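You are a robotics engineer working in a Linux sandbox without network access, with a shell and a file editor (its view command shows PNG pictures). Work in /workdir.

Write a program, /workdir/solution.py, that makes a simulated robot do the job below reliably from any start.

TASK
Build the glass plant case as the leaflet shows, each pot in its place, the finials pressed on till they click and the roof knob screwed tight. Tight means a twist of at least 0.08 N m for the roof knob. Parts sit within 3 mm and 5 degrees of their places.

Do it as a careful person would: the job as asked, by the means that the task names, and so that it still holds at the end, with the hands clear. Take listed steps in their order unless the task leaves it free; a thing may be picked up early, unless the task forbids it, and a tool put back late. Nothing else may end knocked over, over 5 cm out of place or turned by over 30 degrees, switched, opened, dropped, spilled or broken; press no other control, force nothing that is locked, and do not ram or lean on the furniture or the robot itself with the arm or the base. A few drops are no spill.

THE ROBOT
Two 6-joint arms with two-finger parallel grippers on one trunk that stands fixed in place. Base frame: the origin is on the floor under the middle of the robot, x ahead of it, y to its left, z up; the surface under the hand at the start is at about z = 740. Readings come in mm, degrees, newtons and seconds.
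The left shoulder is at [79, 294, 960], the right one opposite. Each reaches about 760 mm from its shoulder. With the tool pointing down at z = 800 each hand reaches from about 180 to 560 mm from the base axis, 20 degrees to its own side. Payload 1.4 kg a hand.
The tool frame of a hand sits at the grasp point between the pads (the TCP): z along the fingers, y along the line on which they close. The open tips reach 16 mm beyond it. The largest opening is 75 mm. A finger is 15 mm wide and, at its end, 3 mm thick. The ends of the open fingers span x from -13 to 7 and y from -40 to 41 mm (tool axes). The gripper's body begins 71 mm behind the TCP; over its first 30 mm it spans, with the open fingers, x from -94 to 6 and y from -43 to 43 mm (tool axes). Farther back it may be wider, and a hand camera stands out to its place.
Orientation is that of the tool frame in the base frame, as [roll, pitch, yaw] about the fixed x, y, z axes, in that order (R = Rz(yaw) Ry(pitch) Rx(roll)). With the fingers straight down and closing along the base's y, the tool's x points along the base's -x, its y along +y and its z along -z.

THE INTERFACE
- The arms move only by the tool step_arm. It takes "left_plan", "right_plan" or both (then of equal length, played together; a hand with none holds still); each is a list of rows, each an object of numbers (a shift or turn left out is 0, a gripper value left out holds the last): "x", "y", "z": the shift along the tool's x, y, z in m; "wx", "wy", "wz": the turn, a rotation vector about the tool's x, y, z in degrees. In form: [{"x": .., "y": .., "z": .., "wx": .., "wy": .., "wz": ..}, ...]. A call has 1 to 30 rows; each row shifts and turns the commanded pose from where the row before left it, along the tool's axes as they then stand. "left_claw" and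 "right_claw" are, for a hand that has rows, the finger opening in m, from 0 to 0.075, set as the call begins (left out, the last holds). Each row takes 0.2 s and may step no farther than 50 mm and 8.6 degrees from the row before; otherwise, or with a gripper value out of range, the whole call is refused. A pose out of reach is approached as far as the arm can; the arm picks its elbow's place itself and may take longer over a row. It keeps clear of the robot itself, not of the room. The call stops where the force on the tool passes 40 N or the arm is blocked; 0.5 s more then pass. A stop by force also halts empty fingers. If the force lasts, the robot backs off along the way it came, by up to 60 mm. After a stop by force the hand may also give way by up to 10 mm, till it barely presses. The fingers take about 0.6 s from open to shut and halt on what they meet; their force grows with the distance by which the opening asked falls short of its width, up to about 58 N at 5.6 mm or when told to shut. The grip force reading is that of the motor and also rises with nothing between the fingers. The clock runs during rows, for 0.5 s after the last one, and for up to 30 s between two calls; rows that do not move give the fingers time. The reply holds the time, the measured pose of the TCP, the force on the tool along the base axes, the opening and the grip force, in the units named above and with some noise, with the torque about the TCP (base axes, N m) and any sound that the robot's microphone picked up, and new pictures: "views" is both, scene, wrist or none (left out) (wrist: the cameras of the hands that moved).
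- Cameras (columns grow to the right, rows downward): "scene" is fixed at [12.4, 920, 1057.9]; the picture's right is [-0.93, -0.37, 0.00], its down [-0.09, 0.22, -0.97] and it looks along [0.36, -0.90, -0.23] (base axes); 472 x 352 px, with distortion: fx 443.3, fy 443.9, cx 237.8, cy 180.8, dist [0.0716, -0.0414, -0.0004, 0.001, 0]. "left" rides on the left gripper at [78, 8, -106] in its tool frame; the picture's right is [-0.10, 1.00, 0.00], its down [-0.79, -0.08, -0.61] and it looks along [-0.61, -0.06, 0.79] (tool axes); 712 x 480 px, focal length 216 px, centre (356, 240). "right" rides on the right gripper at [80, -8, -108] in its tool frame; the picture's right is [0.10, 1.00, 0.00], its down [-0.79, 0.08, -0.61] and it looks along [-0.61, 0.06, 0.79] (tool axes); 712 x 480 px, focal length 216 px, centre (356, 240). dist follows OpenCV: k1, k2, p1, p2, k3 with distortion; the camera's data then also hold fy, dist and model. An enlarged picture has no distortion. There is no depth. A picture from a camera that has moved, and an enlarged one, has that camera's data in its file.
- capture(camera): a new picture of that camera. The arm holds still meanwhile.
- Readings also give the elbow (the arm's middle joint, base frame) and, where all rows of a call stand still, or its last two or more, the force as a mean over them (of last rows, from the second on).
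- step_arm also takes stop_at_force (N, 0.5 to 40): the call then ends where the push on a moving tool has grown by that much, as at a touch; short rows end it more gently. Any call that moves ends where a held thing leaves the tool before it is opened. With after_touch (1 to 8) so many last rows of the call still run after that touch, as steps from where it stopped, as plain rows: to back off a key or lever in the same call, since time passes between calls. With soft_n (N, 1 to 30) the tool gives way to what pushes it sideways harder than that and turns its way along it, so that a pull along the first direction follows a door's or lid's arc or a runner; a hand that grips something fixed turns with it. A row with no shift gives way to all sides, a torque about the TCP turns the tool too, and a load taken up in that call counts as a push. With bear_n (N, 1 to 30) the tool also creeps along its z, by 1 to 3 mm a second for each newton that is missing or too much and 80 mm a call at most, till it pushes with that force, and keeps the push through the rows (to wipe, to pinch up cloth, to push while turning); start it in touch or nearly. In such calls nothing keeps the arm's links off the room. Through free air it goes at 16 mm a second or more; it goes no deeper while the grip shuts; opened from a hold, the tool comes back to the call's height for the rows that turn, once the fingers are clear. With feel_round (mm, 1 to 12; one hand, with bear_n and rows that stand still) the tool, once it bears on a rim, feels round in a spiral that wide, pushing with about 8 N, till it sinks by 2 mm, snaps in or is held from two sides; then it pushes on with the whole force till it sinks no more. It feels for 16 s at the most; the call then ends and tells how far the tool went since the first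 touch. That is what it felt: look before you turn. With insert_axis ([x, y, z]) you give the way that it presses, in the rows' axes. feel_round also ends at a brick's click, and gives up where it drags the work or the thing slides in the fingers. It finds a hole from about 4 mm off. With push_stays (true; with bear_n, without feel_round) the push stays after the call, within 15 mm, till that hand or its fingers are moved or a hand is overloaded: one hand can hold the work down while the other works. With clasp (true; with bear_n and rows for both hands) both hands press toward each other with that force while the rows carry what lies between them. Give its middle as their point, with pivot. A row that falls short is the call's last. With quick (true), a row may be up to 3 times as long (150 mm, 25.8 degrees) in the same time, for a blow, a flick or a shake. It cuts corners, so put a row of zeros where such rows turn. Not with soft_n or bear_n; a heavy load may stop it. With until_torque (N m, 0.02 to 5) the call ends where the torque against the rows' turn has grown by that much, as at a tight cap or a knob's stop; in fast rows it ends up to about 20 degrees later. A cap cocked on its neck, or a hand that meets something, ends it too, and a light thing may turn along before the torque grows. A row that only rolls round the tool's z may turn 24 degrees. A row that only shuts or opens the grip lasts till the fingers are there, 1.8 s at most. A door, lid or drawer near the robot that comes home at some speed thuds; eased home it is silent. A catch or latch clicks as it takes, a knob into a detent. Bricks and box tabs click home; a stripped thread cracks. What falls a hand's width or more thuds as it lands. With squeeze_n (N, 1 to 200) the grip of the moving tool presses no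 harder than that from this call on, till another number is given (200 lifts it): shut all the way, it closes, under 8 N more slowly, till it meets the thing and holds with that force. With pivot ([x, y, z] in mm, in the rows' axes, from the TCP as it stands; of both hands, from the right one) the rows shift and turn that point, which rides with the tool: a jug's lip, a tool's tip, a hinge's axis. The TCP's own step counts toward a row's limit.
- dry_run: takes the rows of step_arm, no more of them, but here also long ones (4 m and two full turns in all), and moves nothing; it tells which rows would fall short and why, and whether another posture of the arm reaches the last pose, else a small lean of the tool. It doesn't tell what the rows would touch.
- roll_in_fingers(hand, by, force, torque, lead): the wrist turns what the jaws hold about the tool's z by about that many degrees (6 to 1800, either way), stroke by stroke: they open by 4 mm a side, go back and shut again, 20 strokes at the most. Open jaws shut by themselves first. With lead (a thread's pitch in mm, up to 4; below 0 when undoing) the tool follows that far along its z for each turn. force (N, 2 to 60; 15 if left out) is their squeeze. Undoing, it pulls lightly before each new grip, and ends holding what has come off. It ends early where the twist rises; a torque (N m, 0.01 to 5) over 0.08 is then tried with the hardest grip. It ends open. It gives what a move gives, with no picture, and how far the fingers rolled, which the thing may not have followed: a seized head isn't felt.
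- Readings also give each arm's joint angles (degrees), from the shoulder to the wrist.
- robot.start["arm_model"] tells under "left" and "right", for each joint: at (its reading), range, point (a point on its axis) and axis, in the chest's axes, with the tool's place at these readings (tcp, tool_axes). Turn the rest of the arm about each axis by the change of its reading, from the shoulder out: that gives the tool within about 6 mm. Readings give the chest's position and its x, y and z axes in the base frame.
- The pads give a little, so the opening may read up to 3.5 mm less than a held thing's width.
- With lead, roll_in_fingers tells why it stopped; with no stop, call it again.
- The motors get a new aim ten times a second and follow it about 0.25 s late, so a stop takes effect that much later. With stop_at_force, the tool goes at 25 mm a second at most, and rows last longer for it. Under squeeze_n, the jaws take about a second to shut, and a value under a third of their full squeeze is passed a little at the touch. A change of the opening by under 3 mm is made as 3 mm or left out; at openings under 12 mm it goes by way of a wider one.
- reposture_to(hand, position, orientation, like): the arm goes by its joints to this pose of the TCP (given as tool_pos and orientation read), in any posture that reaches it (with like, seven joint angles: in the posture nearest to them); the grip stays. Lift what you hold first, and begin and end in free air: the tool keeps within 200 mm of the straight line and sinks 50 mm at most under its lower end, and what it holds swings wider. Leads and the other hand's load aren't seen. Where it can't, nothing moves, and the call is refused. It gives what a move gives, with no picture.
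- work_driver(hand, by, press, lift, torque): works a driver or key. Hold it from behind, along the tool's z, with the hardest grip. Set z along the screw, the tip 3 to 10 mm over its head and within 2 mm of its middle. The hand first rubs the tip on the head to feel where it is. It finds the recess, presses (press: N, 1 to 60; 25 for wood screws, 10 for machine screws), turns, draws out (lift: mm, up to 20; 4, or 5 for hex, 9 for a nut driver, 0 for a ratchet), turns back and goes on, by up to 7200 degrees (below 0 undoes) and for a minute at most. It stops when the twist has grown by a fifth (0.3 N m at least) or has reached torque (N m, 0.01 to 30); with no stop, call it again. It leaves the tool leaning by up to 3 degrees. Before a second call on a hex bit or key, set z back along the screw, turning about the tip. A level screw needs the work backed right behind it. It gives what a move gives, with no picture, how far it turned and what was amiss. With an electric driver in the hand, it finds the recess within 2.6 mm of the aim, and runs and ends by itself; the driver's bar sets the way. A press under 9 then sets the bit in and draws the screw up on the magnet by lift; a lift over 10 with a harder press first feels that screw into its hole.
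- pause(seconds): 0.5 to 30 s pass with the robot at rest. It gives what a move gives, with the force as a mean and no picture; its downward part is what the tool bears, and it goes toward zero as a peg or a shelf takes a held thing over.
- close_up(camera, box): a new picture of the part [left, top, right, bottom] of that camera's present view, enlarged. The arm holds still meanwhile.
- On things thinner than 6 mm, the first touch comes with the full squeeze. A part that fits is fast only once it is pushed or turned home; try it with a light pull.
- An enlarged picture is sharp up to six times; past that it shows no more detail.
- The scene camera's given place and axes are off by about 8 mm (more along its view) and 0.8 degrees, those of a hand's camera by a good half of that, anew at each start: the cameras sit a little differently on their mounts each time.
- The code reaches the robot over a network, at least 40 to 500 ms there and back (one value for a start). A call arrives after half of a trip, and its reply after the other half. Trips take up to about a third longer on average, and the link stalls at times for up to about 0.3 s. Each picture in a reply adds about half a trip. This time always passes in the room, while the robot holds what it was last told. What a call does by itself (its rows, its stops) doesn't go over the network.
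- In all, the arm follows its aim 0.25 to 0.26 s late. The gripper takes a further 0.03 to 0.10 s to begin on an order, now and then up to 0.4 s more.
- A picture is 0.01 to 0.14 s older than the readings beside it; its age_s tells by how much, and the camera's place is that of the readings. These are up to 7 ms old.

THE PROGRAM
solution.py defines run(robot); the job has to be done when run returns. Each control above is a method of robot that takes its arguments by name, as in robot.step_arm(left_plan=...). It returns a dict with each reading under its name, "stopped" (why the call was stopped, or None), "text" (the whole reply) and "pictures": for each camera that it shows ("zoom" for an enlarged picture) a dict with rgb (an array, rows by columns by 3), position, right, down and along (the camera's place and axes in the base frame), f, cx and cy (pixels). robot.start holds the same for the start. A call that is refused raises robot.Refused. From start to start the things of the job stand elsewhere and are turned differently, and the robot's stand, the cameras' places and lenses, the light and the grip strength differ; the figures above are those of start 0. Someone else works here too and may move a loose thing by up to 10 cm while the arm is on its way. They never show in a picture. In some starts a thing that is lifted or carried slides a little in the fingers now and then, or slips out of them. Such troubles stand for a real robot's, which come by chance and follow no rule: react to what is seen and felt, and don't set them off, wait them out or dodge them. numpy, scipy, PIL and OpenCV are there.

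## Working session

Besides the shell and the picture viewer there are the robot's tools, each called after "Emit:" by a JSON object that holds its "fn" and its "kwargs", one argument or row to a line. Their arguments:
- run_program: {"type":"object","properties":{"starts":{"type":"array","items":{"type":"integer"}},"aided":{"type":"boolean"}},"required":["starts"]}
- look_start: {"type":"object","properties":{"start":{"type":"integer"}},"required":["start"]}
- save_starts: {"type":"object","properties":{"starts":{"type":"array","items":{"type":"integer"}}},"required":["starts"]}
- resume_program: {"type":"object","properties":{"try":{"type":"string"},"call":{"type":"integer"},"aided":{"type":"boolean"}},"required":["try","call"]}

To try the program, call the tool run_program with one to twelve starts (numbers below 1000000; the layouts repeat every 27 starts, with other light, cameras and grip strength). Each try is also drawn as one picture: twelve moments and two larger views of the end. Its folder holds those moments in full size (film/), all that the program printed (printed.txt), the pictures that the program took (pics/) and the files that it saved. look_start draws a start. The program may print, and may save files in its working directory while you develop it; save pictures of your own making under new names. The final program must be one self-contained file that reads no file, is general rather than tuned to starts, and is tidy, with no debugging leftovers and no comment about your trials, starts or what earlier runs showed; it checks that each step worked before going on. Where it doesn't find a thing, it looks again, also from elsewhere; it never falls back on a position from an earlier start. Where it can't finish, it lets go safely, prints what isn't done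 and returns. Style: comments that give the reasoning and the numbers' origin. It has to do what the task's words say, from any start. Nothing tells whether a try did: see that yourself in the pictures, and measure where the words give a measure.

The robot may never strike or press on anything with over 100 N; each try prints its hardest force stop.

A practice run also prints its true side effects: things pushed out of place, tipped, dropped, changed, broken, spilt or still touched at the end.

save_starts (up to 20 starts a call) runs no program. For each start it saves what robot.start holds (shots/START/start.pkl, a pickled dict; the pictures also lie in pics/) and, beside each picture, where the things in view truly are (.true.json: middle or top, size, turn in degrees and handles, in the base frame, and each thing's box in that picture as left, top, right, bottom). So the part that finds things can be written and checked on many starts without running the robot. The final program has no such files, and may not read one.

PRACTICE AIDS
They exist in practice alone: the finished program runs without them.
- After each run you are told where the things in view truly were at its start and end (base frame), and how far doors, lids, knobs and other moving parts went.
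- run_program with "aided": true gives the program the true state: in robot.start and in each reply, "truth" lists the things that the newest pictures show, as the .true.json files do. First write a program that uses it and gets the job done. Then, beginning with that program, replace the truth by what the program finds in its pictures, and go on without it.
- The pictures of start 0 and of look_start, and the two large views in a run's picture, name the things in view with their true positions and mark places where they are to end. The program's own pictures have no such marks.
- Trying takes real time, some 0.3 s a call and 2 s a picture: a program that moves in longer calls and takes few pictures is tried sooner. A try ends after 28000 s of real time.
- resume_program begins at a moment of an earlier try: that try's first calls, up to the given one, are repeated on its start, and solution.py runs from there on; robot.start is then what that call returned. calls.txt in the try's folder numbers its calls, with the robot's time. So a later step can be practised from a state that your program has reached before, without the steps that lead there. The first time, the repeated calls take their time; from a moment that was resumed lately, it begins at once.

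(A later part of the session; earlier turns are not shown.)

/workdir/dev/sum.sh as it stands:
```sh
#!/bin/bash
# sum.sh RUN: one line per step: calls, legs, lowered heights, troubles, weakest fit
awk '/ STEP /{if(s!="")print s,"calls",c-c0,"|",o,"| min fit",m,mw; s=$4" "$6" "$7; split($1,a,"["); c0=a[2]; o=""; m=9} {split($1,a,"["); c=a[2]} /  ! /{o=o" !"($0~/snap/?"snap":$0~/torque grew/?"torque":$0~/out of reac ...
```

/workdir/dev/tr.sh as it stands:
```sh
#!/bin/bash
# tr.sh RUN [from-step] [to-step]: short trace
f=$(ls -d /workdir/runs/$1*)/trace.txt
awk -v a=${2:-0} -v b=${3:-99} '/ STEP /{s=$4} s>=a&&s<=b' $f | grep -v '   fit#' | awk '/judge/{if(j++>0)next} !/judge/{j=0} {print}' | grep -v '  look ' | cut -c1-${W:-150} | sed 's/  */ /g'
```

Emit:
{"fn": "run_program", "kwargs": {
  "starts": [81,82,83,84,85,86,87,88,89,90,91,92]
}}

```text
start 81: the simulator could not run this start; take another

start 82: the program ran to its end; ended at 1725 s after 823 calls; force stops 0; side effects: none; picture: runs/059_start82/film.png
truly, at the start (base frame, mm): case plinth middle [476.0, 82.0, 752.0], turned -86.0 degrees; pot grid middle [374.0, 292.0, 758.0], turned 84.0 degrees; orange thumb pot middle [317.0, 131.0, 773.0], turned 7.0 degrees; blue thumb pot middle [462.0, 464.0, 773.0], turned 61.0 degrees; yellow thumb pot middle [280.0, 257.0, 773.0], turned 53.0 degrees; white thumb pot middle [355.0, 420.0, 773.0], turned -143.0 degrees; corner post middle [438.0, -280.0, 819.0], turned -113.0 degrees; corner post middle [480.0, -297.0, 819.0], turned -113.0 degrees; corner post middle [523.0, -315.0, 819.0], turned -113.0 degrees; corner post middle [565.0, -333.0, 819.0], turned -113.0 degrees; short pane middle [491.0, 303.0, 799.0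], turned -73.0 degrees; short pane middle [526.0, 314.0, 799.0], turned -73.0 degrees; long pane middle [560.0, 324.0, 799.0], turned -73.0 degrees; long pane middle [594.0, 335.0, 799.0], turned -73.0 degrees; top frame middle [372.0, -128.0, 745.0], turned -90.0 degrees; glazed roof middle [568.0, -125.0, 775.0], turned 88.0 degrees
truly, at the end (base frame, mm): case plinth middle [378.0, 70.0, 752.0], turned -88.0 degrees; pot grid middle [378.0, 70.0, 764.0], turned 93.0 degrees; orange thumb pot middle [399.0, 107.0, 779.0], turned 164.0 degrees; blue thumb pot middle [401.0, 36.0, 779.0], turned -171.0 degrees; yellow thumb pot middle [355.0, 104.0, 779.0], turned 104.0 degrees; white thumb pot middle [357.0, 33.0, 779.0], turned 6.0 degrees; corner post middle [429.0, 152.0, 821.0], turned 2.0 degrees; corner post middle [320.0, 148.0, 821.0], turned 2.0 degrees; corner post middle [436.0, -8.0, 821.0], turned -88.0 degrees; corner post middle [326.0, -12.0, 821.0], turned -88.0 degrees; short pane middle [375.0, 150.0, 818.0], turned 2.0 degrees; short pane middle [381.0, -10.0, 818.0], turned 3.0 degrees; long pane middle [323.0, 67.0, 818.0], turned -88.0 degrees; long pane middle [433.0, 73.0, 818.0], turned -88.0 degrees; top frame middle [378.0, 70.0, 879.0], turned -88.0 degrees; glazed roof middle [568.0, -125.0, 775.0], turned 88.0 degrees
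step 21 the finials call 823 line 2520, in fit_finial
    finial, pin = self.fit_next(self.finials, self.pins)
                  ~~~~~~~~~~~~~^^^^^^^^^^^^^^^^^^^^^^^^^
  File "solution.py", line 2510, in fit_next
    self.carry(thing, seat)
    ~~~~~~~~~~^^^^^^^^^^^^^
  File "solution.py", line 2407, in carry
    self.fetch(thing, seat, detour, failed)
    ~~~~~~~~~~^^^^^^^^^^^^^^^^^^^^^^^^^^^^^
  File "solution.py", line 2370, in fetch
    leg = self.plan(thing, seat, detour, failed)
  File "solution.py", line 2642, in g
    try: r=f(self,*a,**k)
           ~^^^^^^^^^^^^^
  File "solution.py", line 1835, in plan
    raise Trouble("no hand can carry the %s" % thing.name)
<run_path>.Trouble: no hand can carry the finial

start 83: the program ran to its end; ended at 1484 s after 759 calls; force stops 0; side effects: none; picture: runs/059_start83/film.png
truly, at the start (base frame, mm): case plinth middle [437.0, 200.0, 752.0], turned -90.0 degrees; pot grid middle [346.0, 400.0, 758.0], turned -54.0 degrees; orange thumb pot middle [488.0, 594.0, 773.0], turned -161.0 degrees; blue thumb pot middle [360.0, 608.0, 773.0], turned -65.0 degrees; yellow thumb pot middle [306.0, 146.0, 773.0], turned -19.0 degrees; white thumb pot middle [347.0, 537.0, 773.0], turned 36.0 degrees; corner post middle [559.0, -174.0, 819.0], turned -97.0 degrees; corner post middle [605.0, -180.0, 819.0], turned -97.0 degrees; corner post middle [651.0, -186.0, 819.0], turned -97.0 degrees; corner post middle [696.0, -192.0, 819.0], turned -97.0 degrees; short pane middle [510.0, 401.0, 799.0], turned -75.0 degrees; short pane middle [544.0, 410.0, 799.0], turned -75.0 degrees; long pane middle [579.0, 419.0, 799.0], turned -75.0 degrees; long pane middle [614.0, 429.0, 799.0], turned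 -75.0 degrees; top frame middle [373.0, -6.0, 745.0], turned -179.0 degrees; glazed roof middle [561.0, -19.0, 775.0], turned -116.0 degrees
truly, at the end (base frame, mm): case plinth middle [437.0, 200.0, 752.0], turned -90.0 degrees; pot grid middle [438.0, 199.0, 764.0], turned -91.0 degrees; orange thumb pot middle [459.0, 236.0, 779.0], turned -168.0 degrees; blue thumb pot middle [459.0, 163.0, 779.0], turned -156.0 degrees; yellow thumb pot middle [417.0, 236.0, 779.0], turned 47.0 degrees; white thumb pot middle [416.0, 165.0, 779.0], turned -25.0 degrees; corner post middle [492.0, 280.0, 821.0], turned 0.0 degrees; corner post middle [382.0, 280.0, 821.0], turned 0.0 degrees; corner post middle [492.0, 120.0, 821.0], turned -90.0 degrees; corner post middle [382.0, 120.0, 821.0], turned 0.0 degrees; short pane middle [438.0, 280.0, 818.0], turned 0.0 degrees; short pane middle [438.0, 120.0, 818.0], turned 180.0 degrees; long pane middle [382.0, 201.0, 818.0], turned -90.0 degrees; long pane middle [492.0, 200.0, 818.0], turned -90.0 degrees; top frame middle [437.0, 200.0, 879.0], turned -90.0 degrees; glazed roof middle [437.0, 200.0, 912.0], turned -91.0 degrees
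reached step 24 calls 759 real 2365 cpu 135

start 84: the program ran to its end; ended at 1427 s after 696 calls; force stops 0; side effects: none; picture: runs/059_start84/film.png
truly, at the start (base frame, mm): case plinth middle [337.0, 0.0, 752.0], turned -90.0 degrees; pot grid middle [256.0, 202.0, 758.0], turned 117.0 degrees; orange thumb pot middle [266.0, 353.0, 773.0], turned -4.0 degrees; blue thumb pot middle [333.0, 416.0, 773.0], turned -17.0 degrees; yellow thumb pot middle [218.0, 415.0, 773.0], turned -28.0 degrees; white thumb pot middle [439.0, 394.0, 773.0], turned 33.0 degrees; corner post middle [454.0, -349.0, 819.0], turned -102.0 degrees; corner post middle [499.0, -358.0, 819.0], turned -102.0 degrees; corner post middle [544.0, -368.0, 819.0], turned -102.0 degrees; corner post middle [589.0, -377.0, 819.0], turned -102.0 degrees; short pane middle [401.0, 241.0, 799.0], turned -96.0 degrees; short pane middle [437.0, 237.0, 799.0], turned -96.0 degrees; long pane middle [473.0, 234.0, 799.0], turned -96.0 degrees; long pane middle [509.0, 230.0, 799.0], turned -96.0 degrees; top frame middle [266.0, -230.0, 745.0], turned -94.0 degrees; glazed roof middle [432.0, -225.0, 775.0], turned -90.0 degrees
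truly, at the end (base frame, mm): case plinth middle [337.0, 0.0, 752.0], turned -90.0 degrees; pot grid middle [337.0, -1.0, 764.0], turned 90.0 degrees; orange thumb pot middle [359.0, 36.0, 779.0], turned 89.0 degrees; blue thumb pot middle [358.0, -36.0, 779.0], turned -139.0 degrees; yellow thumb pot middle [315.0, 36.0, 779.0], turned -10.0 degrees; white thumb pot middle [316.0, -36.0, 779.0], turned -134.0 degrees; corner post middle [392.0, 80.0, 821.0], turned 0.0 degrees; corner post middle [282.0, 80.0, 821.0], turned -1.0 degrees; corner post middle [392.0, -80.0, 821.0], turned -90.0 degrees; corner post middle [282.0, -80.0, 821.0], turned 0.0 degrees; short pane middle [338.0, 80.0, 818.0], turned 0.0 degrees; short pane middle [337.0, -80.0, 818.0], turned -1.0 degrees; long pane middle [282.0, -1.0, 818.0], turned -90.0 degrees; long pane middle [392.0, -1.0, 818.0], turned -90.0 degrees; top frame middle [337.0, 0.0, 879.0], turned 89.0 degrees; glazed roof middle [337.0, -1.0, 912.0], turned -91.0 degrees
reached step 24 calls 696 real 2338 cpu 131

start 85: the program did not end by itself; ended at 107 s after 61 calls; force stops 0; side effects: none; picture: runs/059_start85/film.png
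truly, at the start (base frame, mm): case plinth middle [537.0, 69.0, 752.0], turned -41.0 degrees; pot grid middle [377.0, 344.0, 758.0], turned 21.0 degrees; orange thumb pot middle [645.0, 505.0, 773.0], turned 19.0 degrees; blue thumb pot middle [361.0, 463.0, 773.0], turned -173.0 degrees; yellow thumb pot middle [324.0, 181.0, 773.0], turned 20.0 degrees; white thumb pot middle [429.0, 549.0, 773.0], turned -4.0 degrees; corner post middle [456.0, -308.0, 819.0], turned -94.0 degrees; corner post middle [501.0, -312.0, 819.0], turned -94.0 degrees; corner post middle [547.0, -315.0, 819.0], turned -94.0 degrees; corner post middle [593.0, -318.0, 819.0], turned -94.0 degrees; short pane middle [531.0, 361.0, 799.0], turned -96.0 degrees; short pane middle [566.0, 358.0, 799.0], turned -96.0 degrees; long pane middle [602.0, 354.0, 799.0], turned -96.0 degrees; long pane middle [638.0, 350.0, 799.0], turned -96.0 degrees; top frame middle [324.0, -92.0, 745.0], turned -94.0 degrees; glazed roof middle [523.0, -139.0, 775.0], turned 2.0 degrees
truly, at the end (base frame, mm): case plinth middle [537.0, 69.0, 752.0], turned -41.0 degrees; pot grid middle [377.0, 344.0, 758.0], turned 21.0 degrees; orange thumb pot middle [645.0, 505.0, 773.0], turned 19.0 degrees; blue thumb pot middle [361.0, 463.0, 773.0], turned -173.0 degrees; yellow thumb pot middle [324.0, 181.0, 773.0], turned 20.0 degrees; white thumb pot middle [429.0, 549.0, 773.0], turned -4.0 degrees; corner post middle [456.0, -308.0, 819.0], turned -94.0 degrees; corner post middle [501.0, -312.0, 819.0], turned -94.0 degrees; corner post middle [547.0, -315.0, 819.0], turned -94.0 degrees; corner post middle [593.0, -318.0, 819.0], turned -94.0 degrees; short pane middle [531.0, 361.0, 799.0], turned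 -96.0 degrees; short pane middle [566.0, 358.0, 799.0], turned -96.0 degrees; long pane middle [602.0, 354.0, 799.0], turned -96.0 degrees; long pane middle [638.0, 350.0, 799.0], turned -96.0 degrees; top frame middle [324.0, -92.0, 745.0], turned -94.0 degrees; glazed roof middle [523.0, -139.0, 775.0], turned 2.0 degrees

start 86: the program did not end by itself; ended at 104 s after 61 calls; force stops 0; side effects: none; picture: runs/059_start86/film.png
truly, at the start (base frame, mm): case plinth middle [475.0, 198.0, 752.0], turned -102.0 degrees; pot grid middle [326.0, 422.0, 758.0], turned -81.0 degrees; orange thumb pot middle [294.0, 140.0, 773.0], turned 170.0 degrees; blue thumb pot middle [420.0, 555.0, 773.0], turned 156.0 degrees; yellow thumb pot middle [432.0, 439.0, 773.0], turned -100.0 degrees; white thumb pot middle [523.0, 571.0, 773.0], turned 126.0 degrees; corner post middle [372.0, -199.0, 819.0], turned -124.0 degrees; corner post middle [410.0, -225.0, 819.0], turned -124.0 degrees; corner post middle [449.0, -250.0, 819.0], turned -124.0 degrees; corner post middle [487.0, -276.0, 819.0], turned -124.0 degrees; short pane middle [520.0, 424.0, 799.0], turned -82.0 degrees; short pane middle [555.0, 429.0, 799.0], turned -82.0 degrees; long pane middle [591.0, 434.0, 799.0], turned -82.0 degrees; long pane middle [627.0, 439.0, 799.0], turned -82.0 degrees; top frame middle [351.0, -11.0, 745.0], turned 173.0 degrees; glazed roof middle [532.0, -17.0, 775.0], turned -90.0 degrees
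truly, at the end (base frame, mm): case plinth middle [475.0, 198.0, 752.0], turned -102.0 degrees; pot grid middle [326.0, 422.0, 758.0], turned -81.0 degrees; orange thumb pot middle [294.0, 140.0, 773.0], turned 170.0 degrees; blue thumb pot middle [420.0, 555.0, 773.0], turned 156.0 degrees; yellow thumb pot middle [432.0, 439.0, 773.0], turned -100.0 degrees; white thumb pot middle [523.0, 571.0, 773.0], turned 126.0 degrees; corner post middle [372.0, -199.0, 819.0], turned -124.0 degrees; corner post middle [410.0, -225.0, 819.0], turned -124.0 degrees; corner post middle [449.0, -250.0, 819.0], turned -124.0 degrees; corner post middle [487.0, -276.0, 819.0], turned -124.0 degrees; short pane middle [520.0, 424.0, 799.0], turned -82.0 degrees; short pane middle [555.0, 429.0, 799.0], turned -82.0 degrees; long pane middle [591.0, 434.0, 799.0], turned -82.0 degrees; long pane middle [627.0, 439.0, 799.0], turned -82.0 degrees; top frame middle [351.0, -11.0, 745.0], turned 173.0 degrees; glazed roof middle [532.0, -17.0, 775.0], turned -90.0 degrees

start 87: the simulator could not run this start; take another

start 88: the program ran to its end; ended at 1420 s after 757 calls; force stops 0; side effects: case finial3 on the floor; picture: runs/059_start88/film.png
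truly, at the start (base frame, mm): case plinth middle [514.0, 91.0, 752.0], turned 154.0 degrees; pot grid middle [388.0, 336.0, 758.0], turned 29.0 degrees; orange thumb pot middle [433.0, 455.0, 773.0], turned 58.0 degrees; blue thumb pot middle [281.0, 501.0, 773.0], turned 131.0 degrees; yellow thumb pot middle [332.0, 192.0, 773.0], turned -175.0 degrees; white thumb pot middle [381.0, 521.0, 773.0], turned -168.0 degrees; corner post middle [347.0, -317.0, 819.0], turned -100.0 degrees; corner post middle [393.0, -324.0, 819.0], turned -100.0 degrees; corner post middle [438.0, -332.0, 819.0], turned -100.0 degrees; corner post middle [483.0, -340.0, 819.0], turned -100.0 degrees; short pane middle [541.0, 363.0, 799.0], turned -90.0 degrees; short pane middle [577.0, 363.0, 799.0], turned -90.0 degrees; long pane middle [613.0, 363.0, 799.0], turned -90.0 degrees; long pane middle [649.0, 363.0, 799.0], turned -90.0 degrees; top frame middle [385.0, -169.0, 745.0], turned -93.0 degrees; glazed roof middle [604.0, -119.0, 775.0], turned 1.0 degrees
truly, at the end (base frame, mm): case plinth middle [390.0, 39.0, 752.0], turned -171.0 degrees; pot grid middle [391.0, 39.0, 764.0], turned 10.0 degrees; orange thumb pot middle [430.0, 23.0, 779.0], turned -179.0 degrees; blue thumb pot middle [359.0, 11.0, 779.0], turned -3.0 degrees; yellow thumb pot middle [422.0, 66.0, 779.0], turned -132.0 degrees; white thumb pot middle [351.0, 54.0, 779.0], turned 51.0 degrees; corner post middle [478.0, -2.0, 821.0], turned -81.0 degrees; corner post middle [303.0, 80.0, 821.0], turned 9.0 degrees; short pane middle [311.0, 25.0, 818.0], turned 99.0 degrees; short pane middle [469.0, 53.0, 818.0], turned 100.0 degrees; long pane middle [382.0, 94.0, 818.0], turned -171.0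 degrees; long pane middle [400.0, -15.0, 818.0], turned -170.0 degrees; top frame middle [391.0, 39.0, 879.0], turned 9.0 degrees; glazed roof middle [604.0, -119.0, 775.0], turned 1.0 degrees; finial middle [303.0, 80.0, 899.0], turned 177.0 degrees; finial middle [479.0, -2.0, 899.0], turned -99.0 degrees
step 21 the finials call 757 solution.py", line 2520, in fit_finial
    finial, pin = self.fit_next(self.finials, self.pins)
                  ~~~~~~~~~~~~~^^^^^^^^^^^^^^^^^^^^^^^^^
  File "solution.py", line 2510, in fit_next
    self.carry(thing, seat)
    ~~~~~~~~~~^^^^^^^^^^^^^
  File "solution.py", line 2407, in carry
    self.fetch(thing, seat, detour, failed)
    ~~~~~~~~~~^^^^^^^^^^^^^^^^^^^^^^^^^^^^^
  File "solution.py", line 2372, in fetch
    if not self.look_again(thing.base or thing, leg.arm, like):
           ~~~~~~~~~~~~~~~^^^^^^^^^^^^^^^^^^^^^^^^^^^^^^^^^^^^
  File "solution.py", line 2027, in look_again
    raise Trouble("the %s was not found" % thing.name)
<run_path>.Trouble: the finial was not found

start 89: the program ran to its end; ended at 1426 s after 676 calls; force stops 0; side effects: none; picture: runs/059_start89/film.png
truly, at the start (base frame, mm): case plinth middle [446.0, -45.0, 752.0], turned 29.0 degrees; pot grid middle [229.0, 85.0, 758.0], turned -54.0 degrees; orange thumb pot middle [403.0, 363.0, 773.0], turned 24.0 degrees; blue thumb pot middle [244.0, 250.0, 773.0], turned -93.0 degrees; yellow thumb pot middle [333.0, 303.0, 773.0], turned 179.0 degrees; white thumb pot middle [236.0, 392.0, 773.0], turned 154.0 degrees; corner post middle [355.0, -482.0, 819.0], turned -87.0 degrees; corner post middle [401.0, -480.0, 819.0], turned -87.0 degrees; corner post middle [447.0, -477.0, 819.0], turned -87.0 degrees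; corner post middle [493.0, -475.0, 819.0], turned -87.0 degrees; short pane middle [405.0, 191.0, 799.0], turned -96.0 degrees; short pane middle [441.0, 187.0, 799.0], turned -96.0 degrees; long pane middle [477.0, 184.0, 799.0], turned -96.0 degrees; long pane middle [513.0, 180.0, 799.0], turned -96.0 degrees; top frame middle [273.0, -323.0, 745.0], turned -83.0 degrees; glazed roof middle [454.0, -270.0, 775.0], turned 163.0 degrees
truly, at the end (base frame, mm): case plinth middle [356.0, -34.0, 752.0], turned 5.0 degrees; pot grid middle [357.0, -35.0, 764.0], turned -176.0 degrees; orange thumb pot middle [395.0, -54.0, 779.0], turned -57.0 degrees; blue thumb pot middle [322.0, -60.0, 779.0], turned 157.0 degrees; yellow thumb pot middle [392.0, -10.0, 779.0], turned 167.0 degrees; white thumb pot middle [320.0, -16.0, 779.0], turned 90.0 degrees; corner post middle [432.0, 27.0, 821.0], turned -85.0 degrees; corner post middle [441.0, -83.0, 821.0], turned -86.0 degrees; corner post middle [272.0, 15.0, 821.0], turned 5.0 degrees; corner post middle [281.0, -95.0, 821.0], turned -85.0 degrees; short pane middle [277.0, -39.0, 818.0], turned -86.0 degrees; short pane middle [437.0, -27.0, 818.0], turned -86.0 degrees; long pane middle [353.0, 21.0, 818.0], turned 4.0 degrees; long pane middle [361.0, -89.0, 818.0], turned 4.0 degrees; top frame middle [356.0, -34.0, 879.0], turned 4.0 degrees; glazed roof middle [356.0, -34.0, 912.0], turned -177.0 degrees
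reached step 24 calls 676 real 2338 cpu 142

start 90: the program ran to its end; ended at 1469 s after 744 calls; force stops 0; side effects: none; picture: runs/059_start90/film.png
truly, at the start (base frame, mm): case plinth middle [511.0, 55.0, 752.0], turned 102.0 degrees; pot grid middle [400.0, 341.0, 758.0], turned 89.0 degrees; orange thumb pot middle [340.0, 114.0, 773.0], turned -12.0 degrees; blue thumb pot middle [559.0, 530.0, 773.0], turned -114.0 degrees; yellow thumb pot middle [374.0, 491.0, 773.0], turned 93.0 degrees; white thumb pot middle [695.0, 307.0, 773.0], turned 9.0 degrees; corner post middle [505.0, -331.0, 819.0], turned -86.0 degrees; corner post middle [551.0, -328.0, 819.0], turned -86.0 degrees; corner post middle [597.0, -324.0, 819.0], turned -86.0 degrees; corner post middle [642.0, -320.0, 819.0], turned -86.0 degrees; short pane middle [505.0, 274.0, 799.0], turned -77.0 degrees; short pane middle [540.0, 282.0, 799.0], turned -77.0 degrees; long pane middle [575.0, 290.0, 799.0], turned -77.0 degrees; long pane middle [610.0, 299.0, 799.0], turned -77.0 degrees; top frame middle [495.0, -184.0, 745.0], turned -9.0 degrees; glazed roof middle [680.0, -30.0, 775.0], turned 101.0 degrees
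truly, at the end (base frame, mm): case plinth middle [417.0, 28.0, 752.0], turned 89.0 degrees; pot grid middle [418.0, 28.0, 764.0], turned 89.0 degrees; orange thumb pot middle [440.0, 63.0, 779.0], turned 127.0 degrees; blue thumb pot middle [439.0, -10.0, 779.0], turned 140.0 degrees; yellow thumb pot middle [396.0, 63.0, 779.0], turned 81.0 degrees; white thumb pot middle [395.0, -8.0, 779.0], turned 147.0 degrees; corner post middle [474.0, 106.0, 821.0], turned -1.0 degrees; corner post middle [364.0, 109.0, 821.0], turned -2.0 degrees; corner post middle [470.0, -54.0, 821.0], turned -91.0 degrees; corner post middle [360.0, -51.0, 821.0], turned -92.0 degrees; short pane middle [420.0, 108.0, 818.0], turned -2.0 degrees; short pane middle [416.0, -52.0, 818.0], turned -2.0 degrees; long pane middle [362.0, 29.0, 818.0], turned -92.0 degrees; long pane middle [472.0, 27.0, 818.0], turned -92.0 degrees; top frame middle [417.0, 28.0, 879.0], turned 88.0 degrees; glazed roof middle [417.0, 28.0, 912.0], turned 87.0 degrees
reached step 24 calls 744 real 2369 cpu 138

start 91: the program did not end by itself; ended at 123 s after 61 calls; force stops 0; side effects: none; picture: runs/059_start91/film.png
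truly, at the start (base frame, mm): case plinth middle [351.0, 90.0, 752.0], turned 172.0 degrees; pot grid middle [360.0, 279.0, 758.0], turned 89.0 degrees; orange thumb pot middle [262.0, 314.0, 773.0], turned 158.0 degrees; blue thumb pot middle [393.0, 440.0, 773.0], turned -126.0 degrees; yellow thumb pot middle [312.0, 505.0, 773.0], turned 17.0 degrees; white thumb pot middle [271.0, 390.0, 773.0], turned 20.0 degrees; corner post middle [426.0, -336.0, 819.0], turned -89.0 degrees; corner post middle [472.0, -335.0, 819.0], turned -89.0 degrees; corner post middle [518.0, -335.0, 819.0], turned -89.0 degrees; corner post middle [564.0, -334.0, 819.0], turned -89.0 degrees; short pane middle [470.0, 327.0, 799.0], turned -102.0 degrees; short pane middle [505.0, 320.0, 799.0], turned -102.0 degrees; long pane middle [541.0, 312.0, 799.0], turned -102.0 degrees; long pane middle [576.0, 305.0, 799.0], turned -102.0 degrees; top frame middle [314.0, -139.0, 745.0], turned -98.0 degrees; glazed roof middle [489.0, -174.0, 775.0], turned 116.0 degrees
truly, at the end (base frame, mm): case plinth middle [351.0, 90.0, 752.0], turned 172.0 degrees; pot grid middle [360.0, 279.0, 758.0], turned 89.0 degrees; orange thumb pot middle [262.0, 314.0, 773.0], turned 158.0 degrees; blue thumb pot middle [393.0, 440.0, 773.0], turned -126.0 degrees; yellow thumb pot middle [312.0, 505.0, 773.0], turned 17.0 degrees; white thumb pot middle [271.0, 390.0, 773.0], turned 20.0 degrees; corner post middle [426.0, -336.0, 819.0], turned -89.0 degrees; corner post middle [472.0, -335.0, 819.0], turned -89.0 degrees; corner post middle [518.0, -335.0, 819.0], turned -89.0 degrees; corner post middle [564.0, -334.0, 819.0], turned -89.0 degrees; short pane middle [470.0, 327.0, 799.0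], turned -102.0 degrees; short pane middle [505.0, 320.0, 799.0], turned -102.0 degrees; long pane middle [541.0, 312.0, 799.0], turned -102.0 degrees; long pane middle [576.0, 305.0, 799.0], turned -102.0 degrees; top frame middle [314.0, -139.0, 745.0], turned -98.0 degrees; glazed roof middle [489.0, -174.0, 775.0], turned 116.0 degrees

start 92: the program ran to its end; ended at 1275 s after 675 calls; force stops 0; side effects: none; picture: runs/059_start92/film.png
truly, at the start (base frame, mm): case plinth middle [296.0, 64.0, 752.0], turned -63.0 degrees; pot grid middle [210.0, 346.0, 758.0], turned 103.0 degrees; orange thumb pot middle [326.0, 366.0, 773.0], turned -33.0 degrees; blue thumb pot middle [428.0, 447.0, 773.0], turned -81.0 degrees; yellow thumb pot middle [354.0, 477.0, 773.0], turned -178.0 degrees; white thumb pot middle [256.0, 478.0, 773.0], turned -42.0 degrees; corner post middle [475.0, -234.0, 819.0], turned -100.0 degrees; corner post middle [520.0, -242.0, 819.0], turned -100.0 degrees; corner post middle [565.0, -250.0, 819.0], turned -100.0 degrees; corner post middle [610.0, -259.0, 819.0], turned -100.0 degrees; short pane middle [404.0, 293.0, 799.0], turned -90.0 degrees; short pane middle [440.0, 293.0, 799.0], turned -90.0 degrees; long pane middle [476.0, 293.0, 799.0], turned -90.0 degrees; long pane middle [512.0, 293.0, 799.0], turned -90.0 degrees; top frame middle [338.0, -184.0, 745.0], turned 106.0 degrees; glazed roof middle [516.0, -20.0, 775.0], turned 70.0 degrees
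truly, at the end (base frame, mm): case plinth middle [297.0, 64.0, 752.0], turned -63.0 degrees; pot grid middle [296.0, 64.0, 764.0], turned 118.0 degrees; orange thumb pot middle [299.0, 107.0, 779.0], turned 178.0 degrees; blue thumb pot middle [333.0, 44.0, 779.0], turned 157.0 degrees; yellow thumb pot middle [261.0, 86.0, 779.0], turned -145.0 degrees; white thumb pot middle [295.0, 22.0, 779.0], turned -158.0 degrees; corner post middle [309.0, 160.0, 821.0], turned -63.0 degrees; corner post middle [211.0, 110.0, 821.0], turned 27.0 degrees; corner post middle [382.0, 18.0, 821.0], turned -63.0 degrees; corner post middle [284.0, -33.0, 821.0], turned -63.0 degrees; short pane middle [260.0, 135.0, 818.0], turned 27.0 degrees; short pane middle [334.0, -7.0, 818.0], turned 27.0 degrees; long pane middle [248.0, 38.0, 818.0], turned -63.0 degrees; long pane middle [345.0, 89.0, 818.0], turned -63.0 degrees; top frame middle [297.0, 64.0, 879.0], turned 117.0 degrees; glazed roof middle [296.0, 64.0, 912.0], turned 116.0 degrees
reached step 24 calls 675 real 2176 cpu 135
```

```bash
cd /workdir; for s in 85 86 91; do echo == $s; cat runs/059_start$s/printed.txt | tail -5 | cut -c1-300; tail -4 runs/059_start$s/trace.txt | cut -c1-200; tail -2 runs/059_start$s/calls.txt; done; dmesg 2>/dev/null | tail -5; free -m; cat /sys/fs/cgroup/memory.events 2>/dev/null; cat /sys/fs/cgroup/memory.max /sys/fs/cgroup/memory.peak 2>/dev/null
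```

```text
== 85
[61 177s]  find pot True [359. 466.] [647. 508.] [428. 552.] [320. 184.]
[61 181s]  find knob True [313. 111.]
[61 210s]  find finial True [ 308. -250.] [ 363. -380.] [ 760. -245.] [ 270. -352.]
[61 210s] STEP 1 bringing the plinth within reach
60 107.2 s step_arm
61 107.3 s close_up
== 86
[61 166s]  find roof True [537. -25.]
[61 169s]  find grid True [331. 417.]
[61 172s]  find pot True [427. 552.] [297. 136.] [437. 435.] [530. 566.]
[61 174s]  find knob True [444. 374.]
60 104.2 s step_arm
61 104.3 s close_up
== 91
[61 165s]  find pot True [255. 319.] [304. 511.] [264. 396.] [387. 446.]
[61 169s]  find knob True [505. 112.]
[61 184s]  find finial True [ 268. -301.] [ 372. -291.] [ 331. -345.] [ 683. -310.]
[61 184s] STEP 1 bringing the plinth within reach
60 122.6 s step_arm
61 123.0 s close_up
               total        used        free      shared  buff/cache   available
Mem:            3984         380        2913          13         929        3604
Swap:              0           0           0
```

```bash
cd /workdir; dev/sum.sh 059_start82; dev/sum.sh 059_start88
```

```text
0 the parts calls 61 | | min fit 9 
1 the plinth calls 70 | L L L 0.3 L L -0.4 L L ![99 957s] ! step_arm stopped in row 17 (right hand): the held thing left the tool; the commanded pose is now the measured 
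2 grid calls 22 | L -1.2 | min fit 0.90 grid(held)
3 orange pot calls 19 | L -1.1 | min fit 0.78 pot(seated)
4 blue pot calls 22 | L -1.1 | min fit 0.81 pot
5 yellow pot calls 18 | L -1.5 | min fit 0.95 pot
6 white pot calls 22 | L -1.1 | min fit 0.84 pot
7 posts calls 0 | | min fit 9 pot
8 posts calls 26 | L -1.1 | min fit 0.40 post(lifted)
9 posts calls 23 | L 0.1 | min fit 0.39 post(lifted)
10 posts calls 22 | L -1.0 | min fit 0.51 post(lifted)
11 posts calls 22 | L -0.3 | min fit 0.61 post(lifted)
12 panes calls 51 | L -3.5 | min fit 0.73 pane(lifted)
13 panes calls 36 | L -1.2 | min fit 0.47 pane(lifted)
14 panes calls 36 | L -0.6 | min fit 0.55 pane(lifted)
15 panes calls 50 | L -1.7 | min fit 0.82 pane(lifted)
16 frame calls 0 | | min fit 9 pane(lifted)
17 frame calls 25 | L -1.1 | min fit 0.87 frame(held)
18 finials calls 132 | L ![535 1863s] ! step_arm stopped in row 5 (left hand): the held thing left the tool; the commanded pose is now the measured one ['heard: thud', 's
19 finials calls 25 | L 3.0 L !snap | min fit 0.82 finial(held)
20 finials calls 30 | L 1.0 L !snap | min fit 0.78 frame
21 finials L [ the finial was not found] [ no hand can carry the finial] [ no hand can carry the finial] [ no hand can carry the finial]
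0 the parts calls 66 | | min fit 9 
1 the plinth calls 28 | L L L -1.7 | min fit 0.80 knob(held)
2 grid calls 22 | L -1.1 | min fit 0.83 grid(held)
3 orange pot calls 24 | L [ the orange pot is not where it was expected] L L -0.9 | min fit 0.00 pot
4 blue pot calls 20 | L -1.2 | min fit 0.78 pot
5 yellow pot calls 19 | L -0.7 | min fit 0.78 pot(seated)
6 white pot calls 22 | L -2.2 | min fit 0.85 pot
7 posts calls 0 | | min fit 9 pot
8 posts calls 22 | L -1.2 | min fit 0.58 post(lifted)
9 posts calls 19 | L -1.1 | min fit 0.54 post(lifted)
10 posts calls 22 | L -0.1 | min fit 0.55 post(lifted)
11 posts calls 21 | L -0.1 | min fit 0.55 post(lifted)
12 panes calls 46 | L -0.6 | min fit 0.52 pane(lifted)
13 panes calls 30 | L -1.8 | min fit 0.52 pane(lifted)
14 panes calls 31 | L 1.9 | min fit 0.67 pane(lifted)
15 panes calls 48 | L -1.4 | min fit 0.74 pane(held)
16 frame calls 0 | | min fit 9 pane(held)
17 frame calls 26 | L -0.3 | min fit 0.90 frame(held)
18 finials calls 66 | L -0.5 L [ the finial is not where it was expected] L 0.8 L 1.1 L !snap | min fit 0.00 finial(held)
19 finials calls 44 | L -0.7 L 1.9 L !snap | min fit 0.81 finial
20 finials calls 25 | L 2.2 L !snap | min fit 0.84 finial(held)
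21 finials L 0.5 L ![632 2001s] ! step_arm stopped in row 5 (left hand): the held thing left the tool; the commanded pose is now the measured one ['stopped in row 5 (left
```

```bash
cd /workdir; W=190 dev/tr.sh 059_start82 18 18 | grep -v judge | head -70; W=190 dev/tr.sh 059_start82 21 21 | head -40
```

```text
[525 1843s] STEP 18 the finials
[525 1843s] leg finial left from [ 264. -203. 757.] lean 45 to [426. 167. 906.] lean 45 plinth
[535 1863s] ! step_arm stopped in row 5 (left hand): the held thing left the tool; the commanded pose is now the measured one ['heard: thud', 'stopped in row 5 (left hand): the held thing 
[535 1863s] TROUBLE the left hand lost its load
[542 1873s] find finial False [0. 0.]
[544 1877s] find finial False [0. 0.]
[546 1881s] find finial False [0. 0.]
[548 1885s] find finial False [0. 0.]
[550 1889s] find finial False [0. 0.]
[552 1893s] find finial False [0. 0.]
[554 1897s] find finial False [0. 0.]
[556 1901s] find finial True [355. 541.]
[556 1902s] leg finial left from [354. 544. 760.] lean 15 to [426. 160. 904.] lean 15 plinth
[558 1906s] leg finial left from [336. 601. 758.] lean 15 to [416. 256. 758.] lean 15 table
[564 1915s] find finial False [0. 0.]
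[574 1931s] find finial False [0. 0.]
[576 1935s] find finial False [0. 0.]
[578 1939s] find finial False [0. 0.]
[584 1952s] find finial False [0. 0.]
[586 1956s] find finial False [0. 0.]
[588 1961s] find finial False [0. 0.]
[590 1966s] find finial False [0. 0.]
[592 1971s] find finial False [0. 0.]
[594 1975s] find finial False [0. 0.]
[596 1980s] find finial False [0. 0.]
[598 1984s] find finial False [0. 0.]
[600 1988s] find finial False [0. 0.]
[604 1994s] find finial False [0. 0.]
[606 1998s] find finial False [0. 0.]
[608 2004s] find finial False [0. 0.]
[610 2008s] find finial False [0. 0.]
[617 2021s] find finial True [ 433. -410.]
[617 2022s] leg finial right from [ 432. -410. 759.] lean 35 to [ 454. -117. 759.] lean 35 table
[631 2046s] lowered h -0.2 lag 3.2 F [-4.6 -0.7 11.9]
[633 2050s] leg finial left from [ 446. -117. 757.] lean 50 to [426. 167. 907.] lean 40 plinth
[649 2079s] lowered h 3.2 lag 7.1 F [-0.4 0.3 5.4]
[651 2086s] leg finial left from [424. 159. 904.] lean 15 to [424. 158. 904.] lean 15 plinth
[657 2097s] ! step_arm None ['heard: snap']
[718 2210s] STEP 21 the finials
[718 2210s] leg finial right from [ 429. -409. 757.] lean 50 to [318. -5. 907.] lean 40 plinth
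[723 2220s] find finial False [0. 0.]
[725 2223s] judge finial 0.33 [ 548.25 -367.83 747.99] [0.33 0.33 0.33]
[727 2226s] judge finial 0.37 [ 544. -354.15 746.49] [0.33 0.33 0.33]
[727 2227s] find finial False [0. 0.]
[729 2230s] judge finial 0.47 [ 548.82 -353.78 746.81] [0.33 0.33 0.33]
[731 2233s] judge finial 0.31 [ 547.44 -353.81 748.17] [0.33 0.33 0.33]
[731 2233s] find finial False [0. 0.]
[733 2237s] judge finial 0.43 [ 243.77 -236.75 738.71] [0.33 0.33 0.33]
[735 2240s] judge finial 0.35 [ 220.95 -199.91 753.04] [0.33 0.33 0.33]
[735 2240s] find finial False [0. 0.]
[737 2244s] judge finial 0.32 [ 593.63 -367.82 746.4 ] [0.33 0.33 0.33]
[739 2247s] judge finial 0.35 [ 593.16 -369.65 746.34] [0.33 0.33 0.33]
[741 2250s] judge finial 0.30 [ 592.77 -367.47 748.19] [0.33 0.33 0.33]
[741 2250s] find finial False [0. 0.]
[743 2254s] find finial False [0. 0.]
[745 2258s] find finial False [0. 0.]
[747 2262s] find finial False [0. 0.]
[749 2265s] judge finial 0.31 [620.02 276.58 756.48] [0.33 0.33 0.33]
[749 2266s] find finial False [0. 0.]
[751 2269s] judge finial 0.31 [249.98 -49.15 747.49] [0.33 0.33 0.33]
[753 2273s] judge finial 0.32 [239.87 -25.63 746.21] [0.33 0.33 0.33]
[753 2274s] find finial False [0. 0.]
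[755 2278s] find finial False [0. 0.]
[758 2285s] find finial False [0. 0.]
[760 2289s] find finial False [0. 0.]
[762 2293s] find finial False [0. 0.]
[764 2297s] find finial False [0. 0.]
[766 2301s] judge finial 0.40 [543.79 409.44 753.56] [0.33 0.33 0.33]
[766 2302s] find finial False [0. 0.]
[768 2307s] find finial False [0. 0.]
[770 2311s] find finial False [0. 0.]
[772 2314s] judge finial 0.34 [317.44 567.4 747.42] [0.33 0.33 0.33]
[774 2318s] find finial False [0. 0.]
[776 2322s] judge finial 0.60 [567.59 423.82 741.83] [0.33 0.33 0.33]
[776 2322s] find finial False [0. 0.]
[776 2322s] TROUBLE the finial was not found
[778 2327s] judge finial 0.39 [468.55 293.48 752.03] [0.33 0.33 0.33]
[778 2327s] find finial False [0. 0.]
```

```bash
cd /workdir; W=190 dev/tr.sh 059_start88 21 21 | head -70
```

```text
[607 1965s] STEP 21 the finials
[607 1966s] leg finial right from [ 534. -218. 758.] lean 0 to [ 298. -311. 758.] lean 0 table
[610 1970s] judge finial 0.87 [ 524.85 -208.97 746.9 ] [0.33 0.33 0.33]
[620 1984s] lowered h 0.5 lag 5.5 F [-1.1 2.6 19.8]
[622 1987s] leg finial left from [ 298. -300. 757.] lean 50 to [310. -29. 907.] lean 40 plinth
[625 1993s] judge finial 0.78 [ 296.59 -324.93 747.64] [0.33 0.33 0.33]
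[632 2001s] ! step_arm stopped in row 5 (left hand): the held thing left the tool; the commanded pose is now the measured one ['stopped in row 5 (left hand): the held thing left the tool; 
[632 2001s] TROUBLE the left hand lost its load
[633 2003s] ! step_arm None ['heard: thud, thud']
[635 2007s] find finial False [0. 0.]
[638 2014s] judge finial 0.30 [ 384.25 -358.74 747.07] [0.33 0.33 0.33]
[640 2018s] judge finial 0.34 [ 236.37 -305.04 744.85] [0.33 0.33 0.33]
[642 2021s] find finial False [0. 0.]
[644 2024s] judge finial 0.30 [ 421.6 -361.99 746.49] [0.33 0.33 0.33]
[648 2031s] find finial False [0. 0.]
[650 2034s] judge finial 0.34 [ 244.74 -181.95 749.43] [0.33 0.33 0.33]
[652 2039s] find finial False [0. 0.]
[654 2043s] judge finial 0.33 [ 450.69 -382.44 745.97] [0.33 0.33 0.33]
[656 2046s] find finial False [0. 0.]
[658 2050s] find finial False [0. 0.]
[660 2054s] find finial False [0. 0.]
[662 2057s] judge finial 0.32 [ 685.98 -377.49 747.97] [0.33 0.33 0.33]
[664 2061s] find finial False [0. 0.]
[666 2066s] find finial False [0. 0.]
[668 2069s] find finial False [0. 0.]
[670 2073s] find finial False [0. 0.]
[672 2077s] find finial False [0. 0.]
[675 2085s] find finial False [0. 0.]
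[677 2089s] find finial False [0. 0.]
[679 2092s] judge finial 0.31 [515.87 304.35 752.64] [0.33 0.33 0.33]
[681 2096s] find finial False [0. 0.]
[683 2098s] judge finial 0.50 [520.89 429.69 751.11] [0.33 0.33 0.33]
[683 2099s] find finial False [0. 0.]
[685 2103s] find finial False [0. 0.]
[687 2110s] find finial False [0. 0.]
[689 2114s] find finial False [0. 0.]
[691 2117s] judge finial 0.34 [652.02 448.8 744.89] [0.33 0.33 0.33]
[691 2117s] find finial False [0. 0.]
[691 2117s] TROUBLE the finial was not found
[693 2122s] find finial False [0. 0.]
[695 2126s] find finial False [0. 0.]
[697 2129s] judge finial 0.46 [245.24 33.62 746.64] [0.33 0.33 0.33]
[697 2129s] find finial True [230. -6.]
[697 2131s] leg finial left from [231. -7. 758.] lean 15 to [329. 481. 758.] lean 15 table
[701 2137s] judge finial 0.37 [238.31 -94.2 744.65] [0.33 0.33 0.33]
[703 2141s] find finial False [0. 0.]
[705 2145s] find finial False [0. 0.]
[707 2148s] judge finial 0.34 [238.58 -47.16 745.91] [0.33 0.33 0.33]
[709 2151s] find finial False [0. 0.]
[711 2155s] find finial False [0. 0.]
[713 2159s] find finial False [0. 0.]
[715 2163s] find finial False [0. 0.]
[717 2167s] find finial False [0. 0.]
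[720 2173s] judge finial 0.30 [ 244.78 -306.13 749.16] [0.33 0.33 0.33]
[722 2176s] judge finial 0.48 [ 232.95 -268.45 749.53] [0.33 0.33 0.33]
[722 2177s] find finial False [0. 0.]
[725 2181s] find finial False [0. 0.]
[727 2184s] judge finial 0.38 [518.16 283.58 751.87] [0.33 0.33 0.33]
[727 2185s] find finial False [0. 0.]
[730 2190s] judge finial 0.34 [ 450.4 -382.99 746.67] [0.33 0.33 0.33]
[732 2193s] find finial False [0. 0.]
[734 2197s] find finial False [0. 0.]
[737 2202s] judge finial 0.51 [521.85 428.92 750.55] [0.33 0.33 0.33]
[737 2203s] find finial False [0. 0.]
[740 2208s] judge finial 0.35 [ 913.57 -229.9 757.73] [0.33 0.33 0.33]
[742 2211s] find finial False [0. 0.]
[745 2217s] find finial False [0. 0.]
[747 2221s] find finial False [0. 0.]
[750 2227s] find finial False [0. 0.]
[753 2233s] find finial False [0. 0.]
```

```bash
cd /workdir; sed -n '/^\[52[5-9] /,/^\[542 /p' runs/059_start82/trace.txt | cut -c1-260 | head -24; echo; sed -n '/^\[622 /,/^\[635 /p' runs/059_start88/trace.txt | cut -c1-260; echo;  W=220 dev/tr.sh 059_start82 1 1 | grep -v judge | head -40; ls runs/059_start82/film runs/059_start82/*.pkl | tr '\n' ' ' | sed 's#runs/059_start82/##g'
```

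```text
[525 1843s]    fit#92 frame(seated) sh 0.98 n 300 su 1.0 d [-0.45  1.09 -0.02  0.06 -0.15  0.16] sd [0.09 0.14 0.17 0.1  0.12 0.07]
[525 1843s] STEP 18 the finials
[525 1843s]  leg finial left from [ 264. -203.  757.] lean 45 to [426. 167. 906.] lean 45 plinth
[528 1849s]   look [ 263. -209.  747.]
[528 1849s]     judge finial 0.94 [ 259.98 -223.    748.33] [0.33 0.33 0.33]
[530 1851s]    fit#93 finial sh 0.92 n 79 su 1.8 d [-1.28  2.19  2.48 -0.28  0.12 -0.03] sd [0.19 0.06 0.6  0.24 0.23 0.38]
[535 1863s]   ! step_arm stopped in row 5 (left hand): the held thing left the tool; the commanded pose is now the measured one ['heard: thud', 'stopped in row 5 (left hand): the held thing left the tool; the commanded pose is now the measured one']
[535 1863s]   TROUBLE the left hand lost its load
[538 1867s]   look [427. 157. 898.]
[540 1869s]   look [424. 157. 750.]
[540 1870s]     judge finial 0.33 [240.16 191.77 750.23] [0.33 0.33 0.33]
[542 1873s]   look [239. 177. 750.]

[622 1987s]  leg finial left from [ 298. -300.  757.] lean 50 to [310. -29. 907.] lean 40 plinth
[625 1993s]   look [ 298. -308.  747.]
[625 1993s]     judge finial 0.78 [ 296.59 -324.93  747.64] [0.33 0.33 0.33]
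[627 1995s]    fit#116 finial sh 0.78 n 68 su 1.4 d [-0.42  2.17  1.49 -0.22  0.02 -0.15] sd [0.16 0.08 0.71 0.31 0.23 0.39]
[632 2001s]   ! step_arm stopped in row 5 (left hand): the held thing left the tool; the commanded pose is now the measured one ['stopped in row 5 (left hand): the held thing left the tool; the commanded pose is now the measured one']
[632 2001s]   TROUBLE the left hand lost its load
[633 2003s]   ! step_arm None ['heard: thud, thud']
[635 2005s]   look [ 331. -294.  750.]

[61 852s] STEP 1 bringing the plinth within reach
[61 857s] leg plinth left from [416. 83. 766.] lean 0 to [301. 79. 766.] lean 0 table
[61 859s] leg knob left from [357. 60. 767.] lean 15 to [361. 532. 767.] lean 15 table
[61 862s] leg knob left from [357. 60. 767.] lean 15 to [362. 528. 767.] lean 15 table
[74 893s] lowered h 0.3 lag 5.3 F [-3. -3.5 15.9]
[76 900s] leg orange pot left from [314. 133. 782.] lean 0 to [287. 450. 782.] lean 0 table
[76 904s] leg orange pot left from [314. 133. 782.] lean 0 to [286. 354. 782.] lean 0 table
[87 926s] lowered h -0.4 lag 4.6 F [ 0.1 -2.9 24.3]
[89 932s] leg finial right from [357. 9. 758.] lean 0 to [ 296. -254. 758.] lean 0 table
[89 933s] leg finial right from [357. 9. 758.] lean 0 to [ 324. -339. 758.] lean 0 table
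[99 957s] ! step_arm stopped in row 17 (right hand): the held thing left the tool; the commanded pose is now the measured one ['stopped in row 17 (right hand): the held thing left the tool; the commanded pose is now th
[99 957s] TROUBLE the right hand lost its load
[102 963s] find finial True [ 329. -339.]
[102 964s] leg finial right from [ 329. -339. 757.] lean 0 to [ 298. -258. 757.] lean 0 table
[113 982s] lowered h 0.5 lag 5.4 F [-1. -1.7 25.6]
[131 1019s] no leg
ck00.pkl ck01.pkl ck02.pkl ck03.pkl ck04.pkl ck05.pkl ck06.pkl ck07.pkl ck08.pkl ck09.pkl ck10.pkl ck11.pkl ck12.pkl ck13.pkl ck14.pkl ck15.pkl ck16.pkl ck17.pkl ck18.pkl ck19.pkl ck20.pkl ck21.pkl tr0099.pkl tr0535.pkl tr0776.pkl tr0823.pkl  film: 00_0s.png 01_57s.png 02_113s.png 03_168s.png 04_267s.png 05_417s.png 06_637s.png 07_829s.png 08_1020s.png 09_1198s.png 10_1477s.png 11_1725s.png 
```

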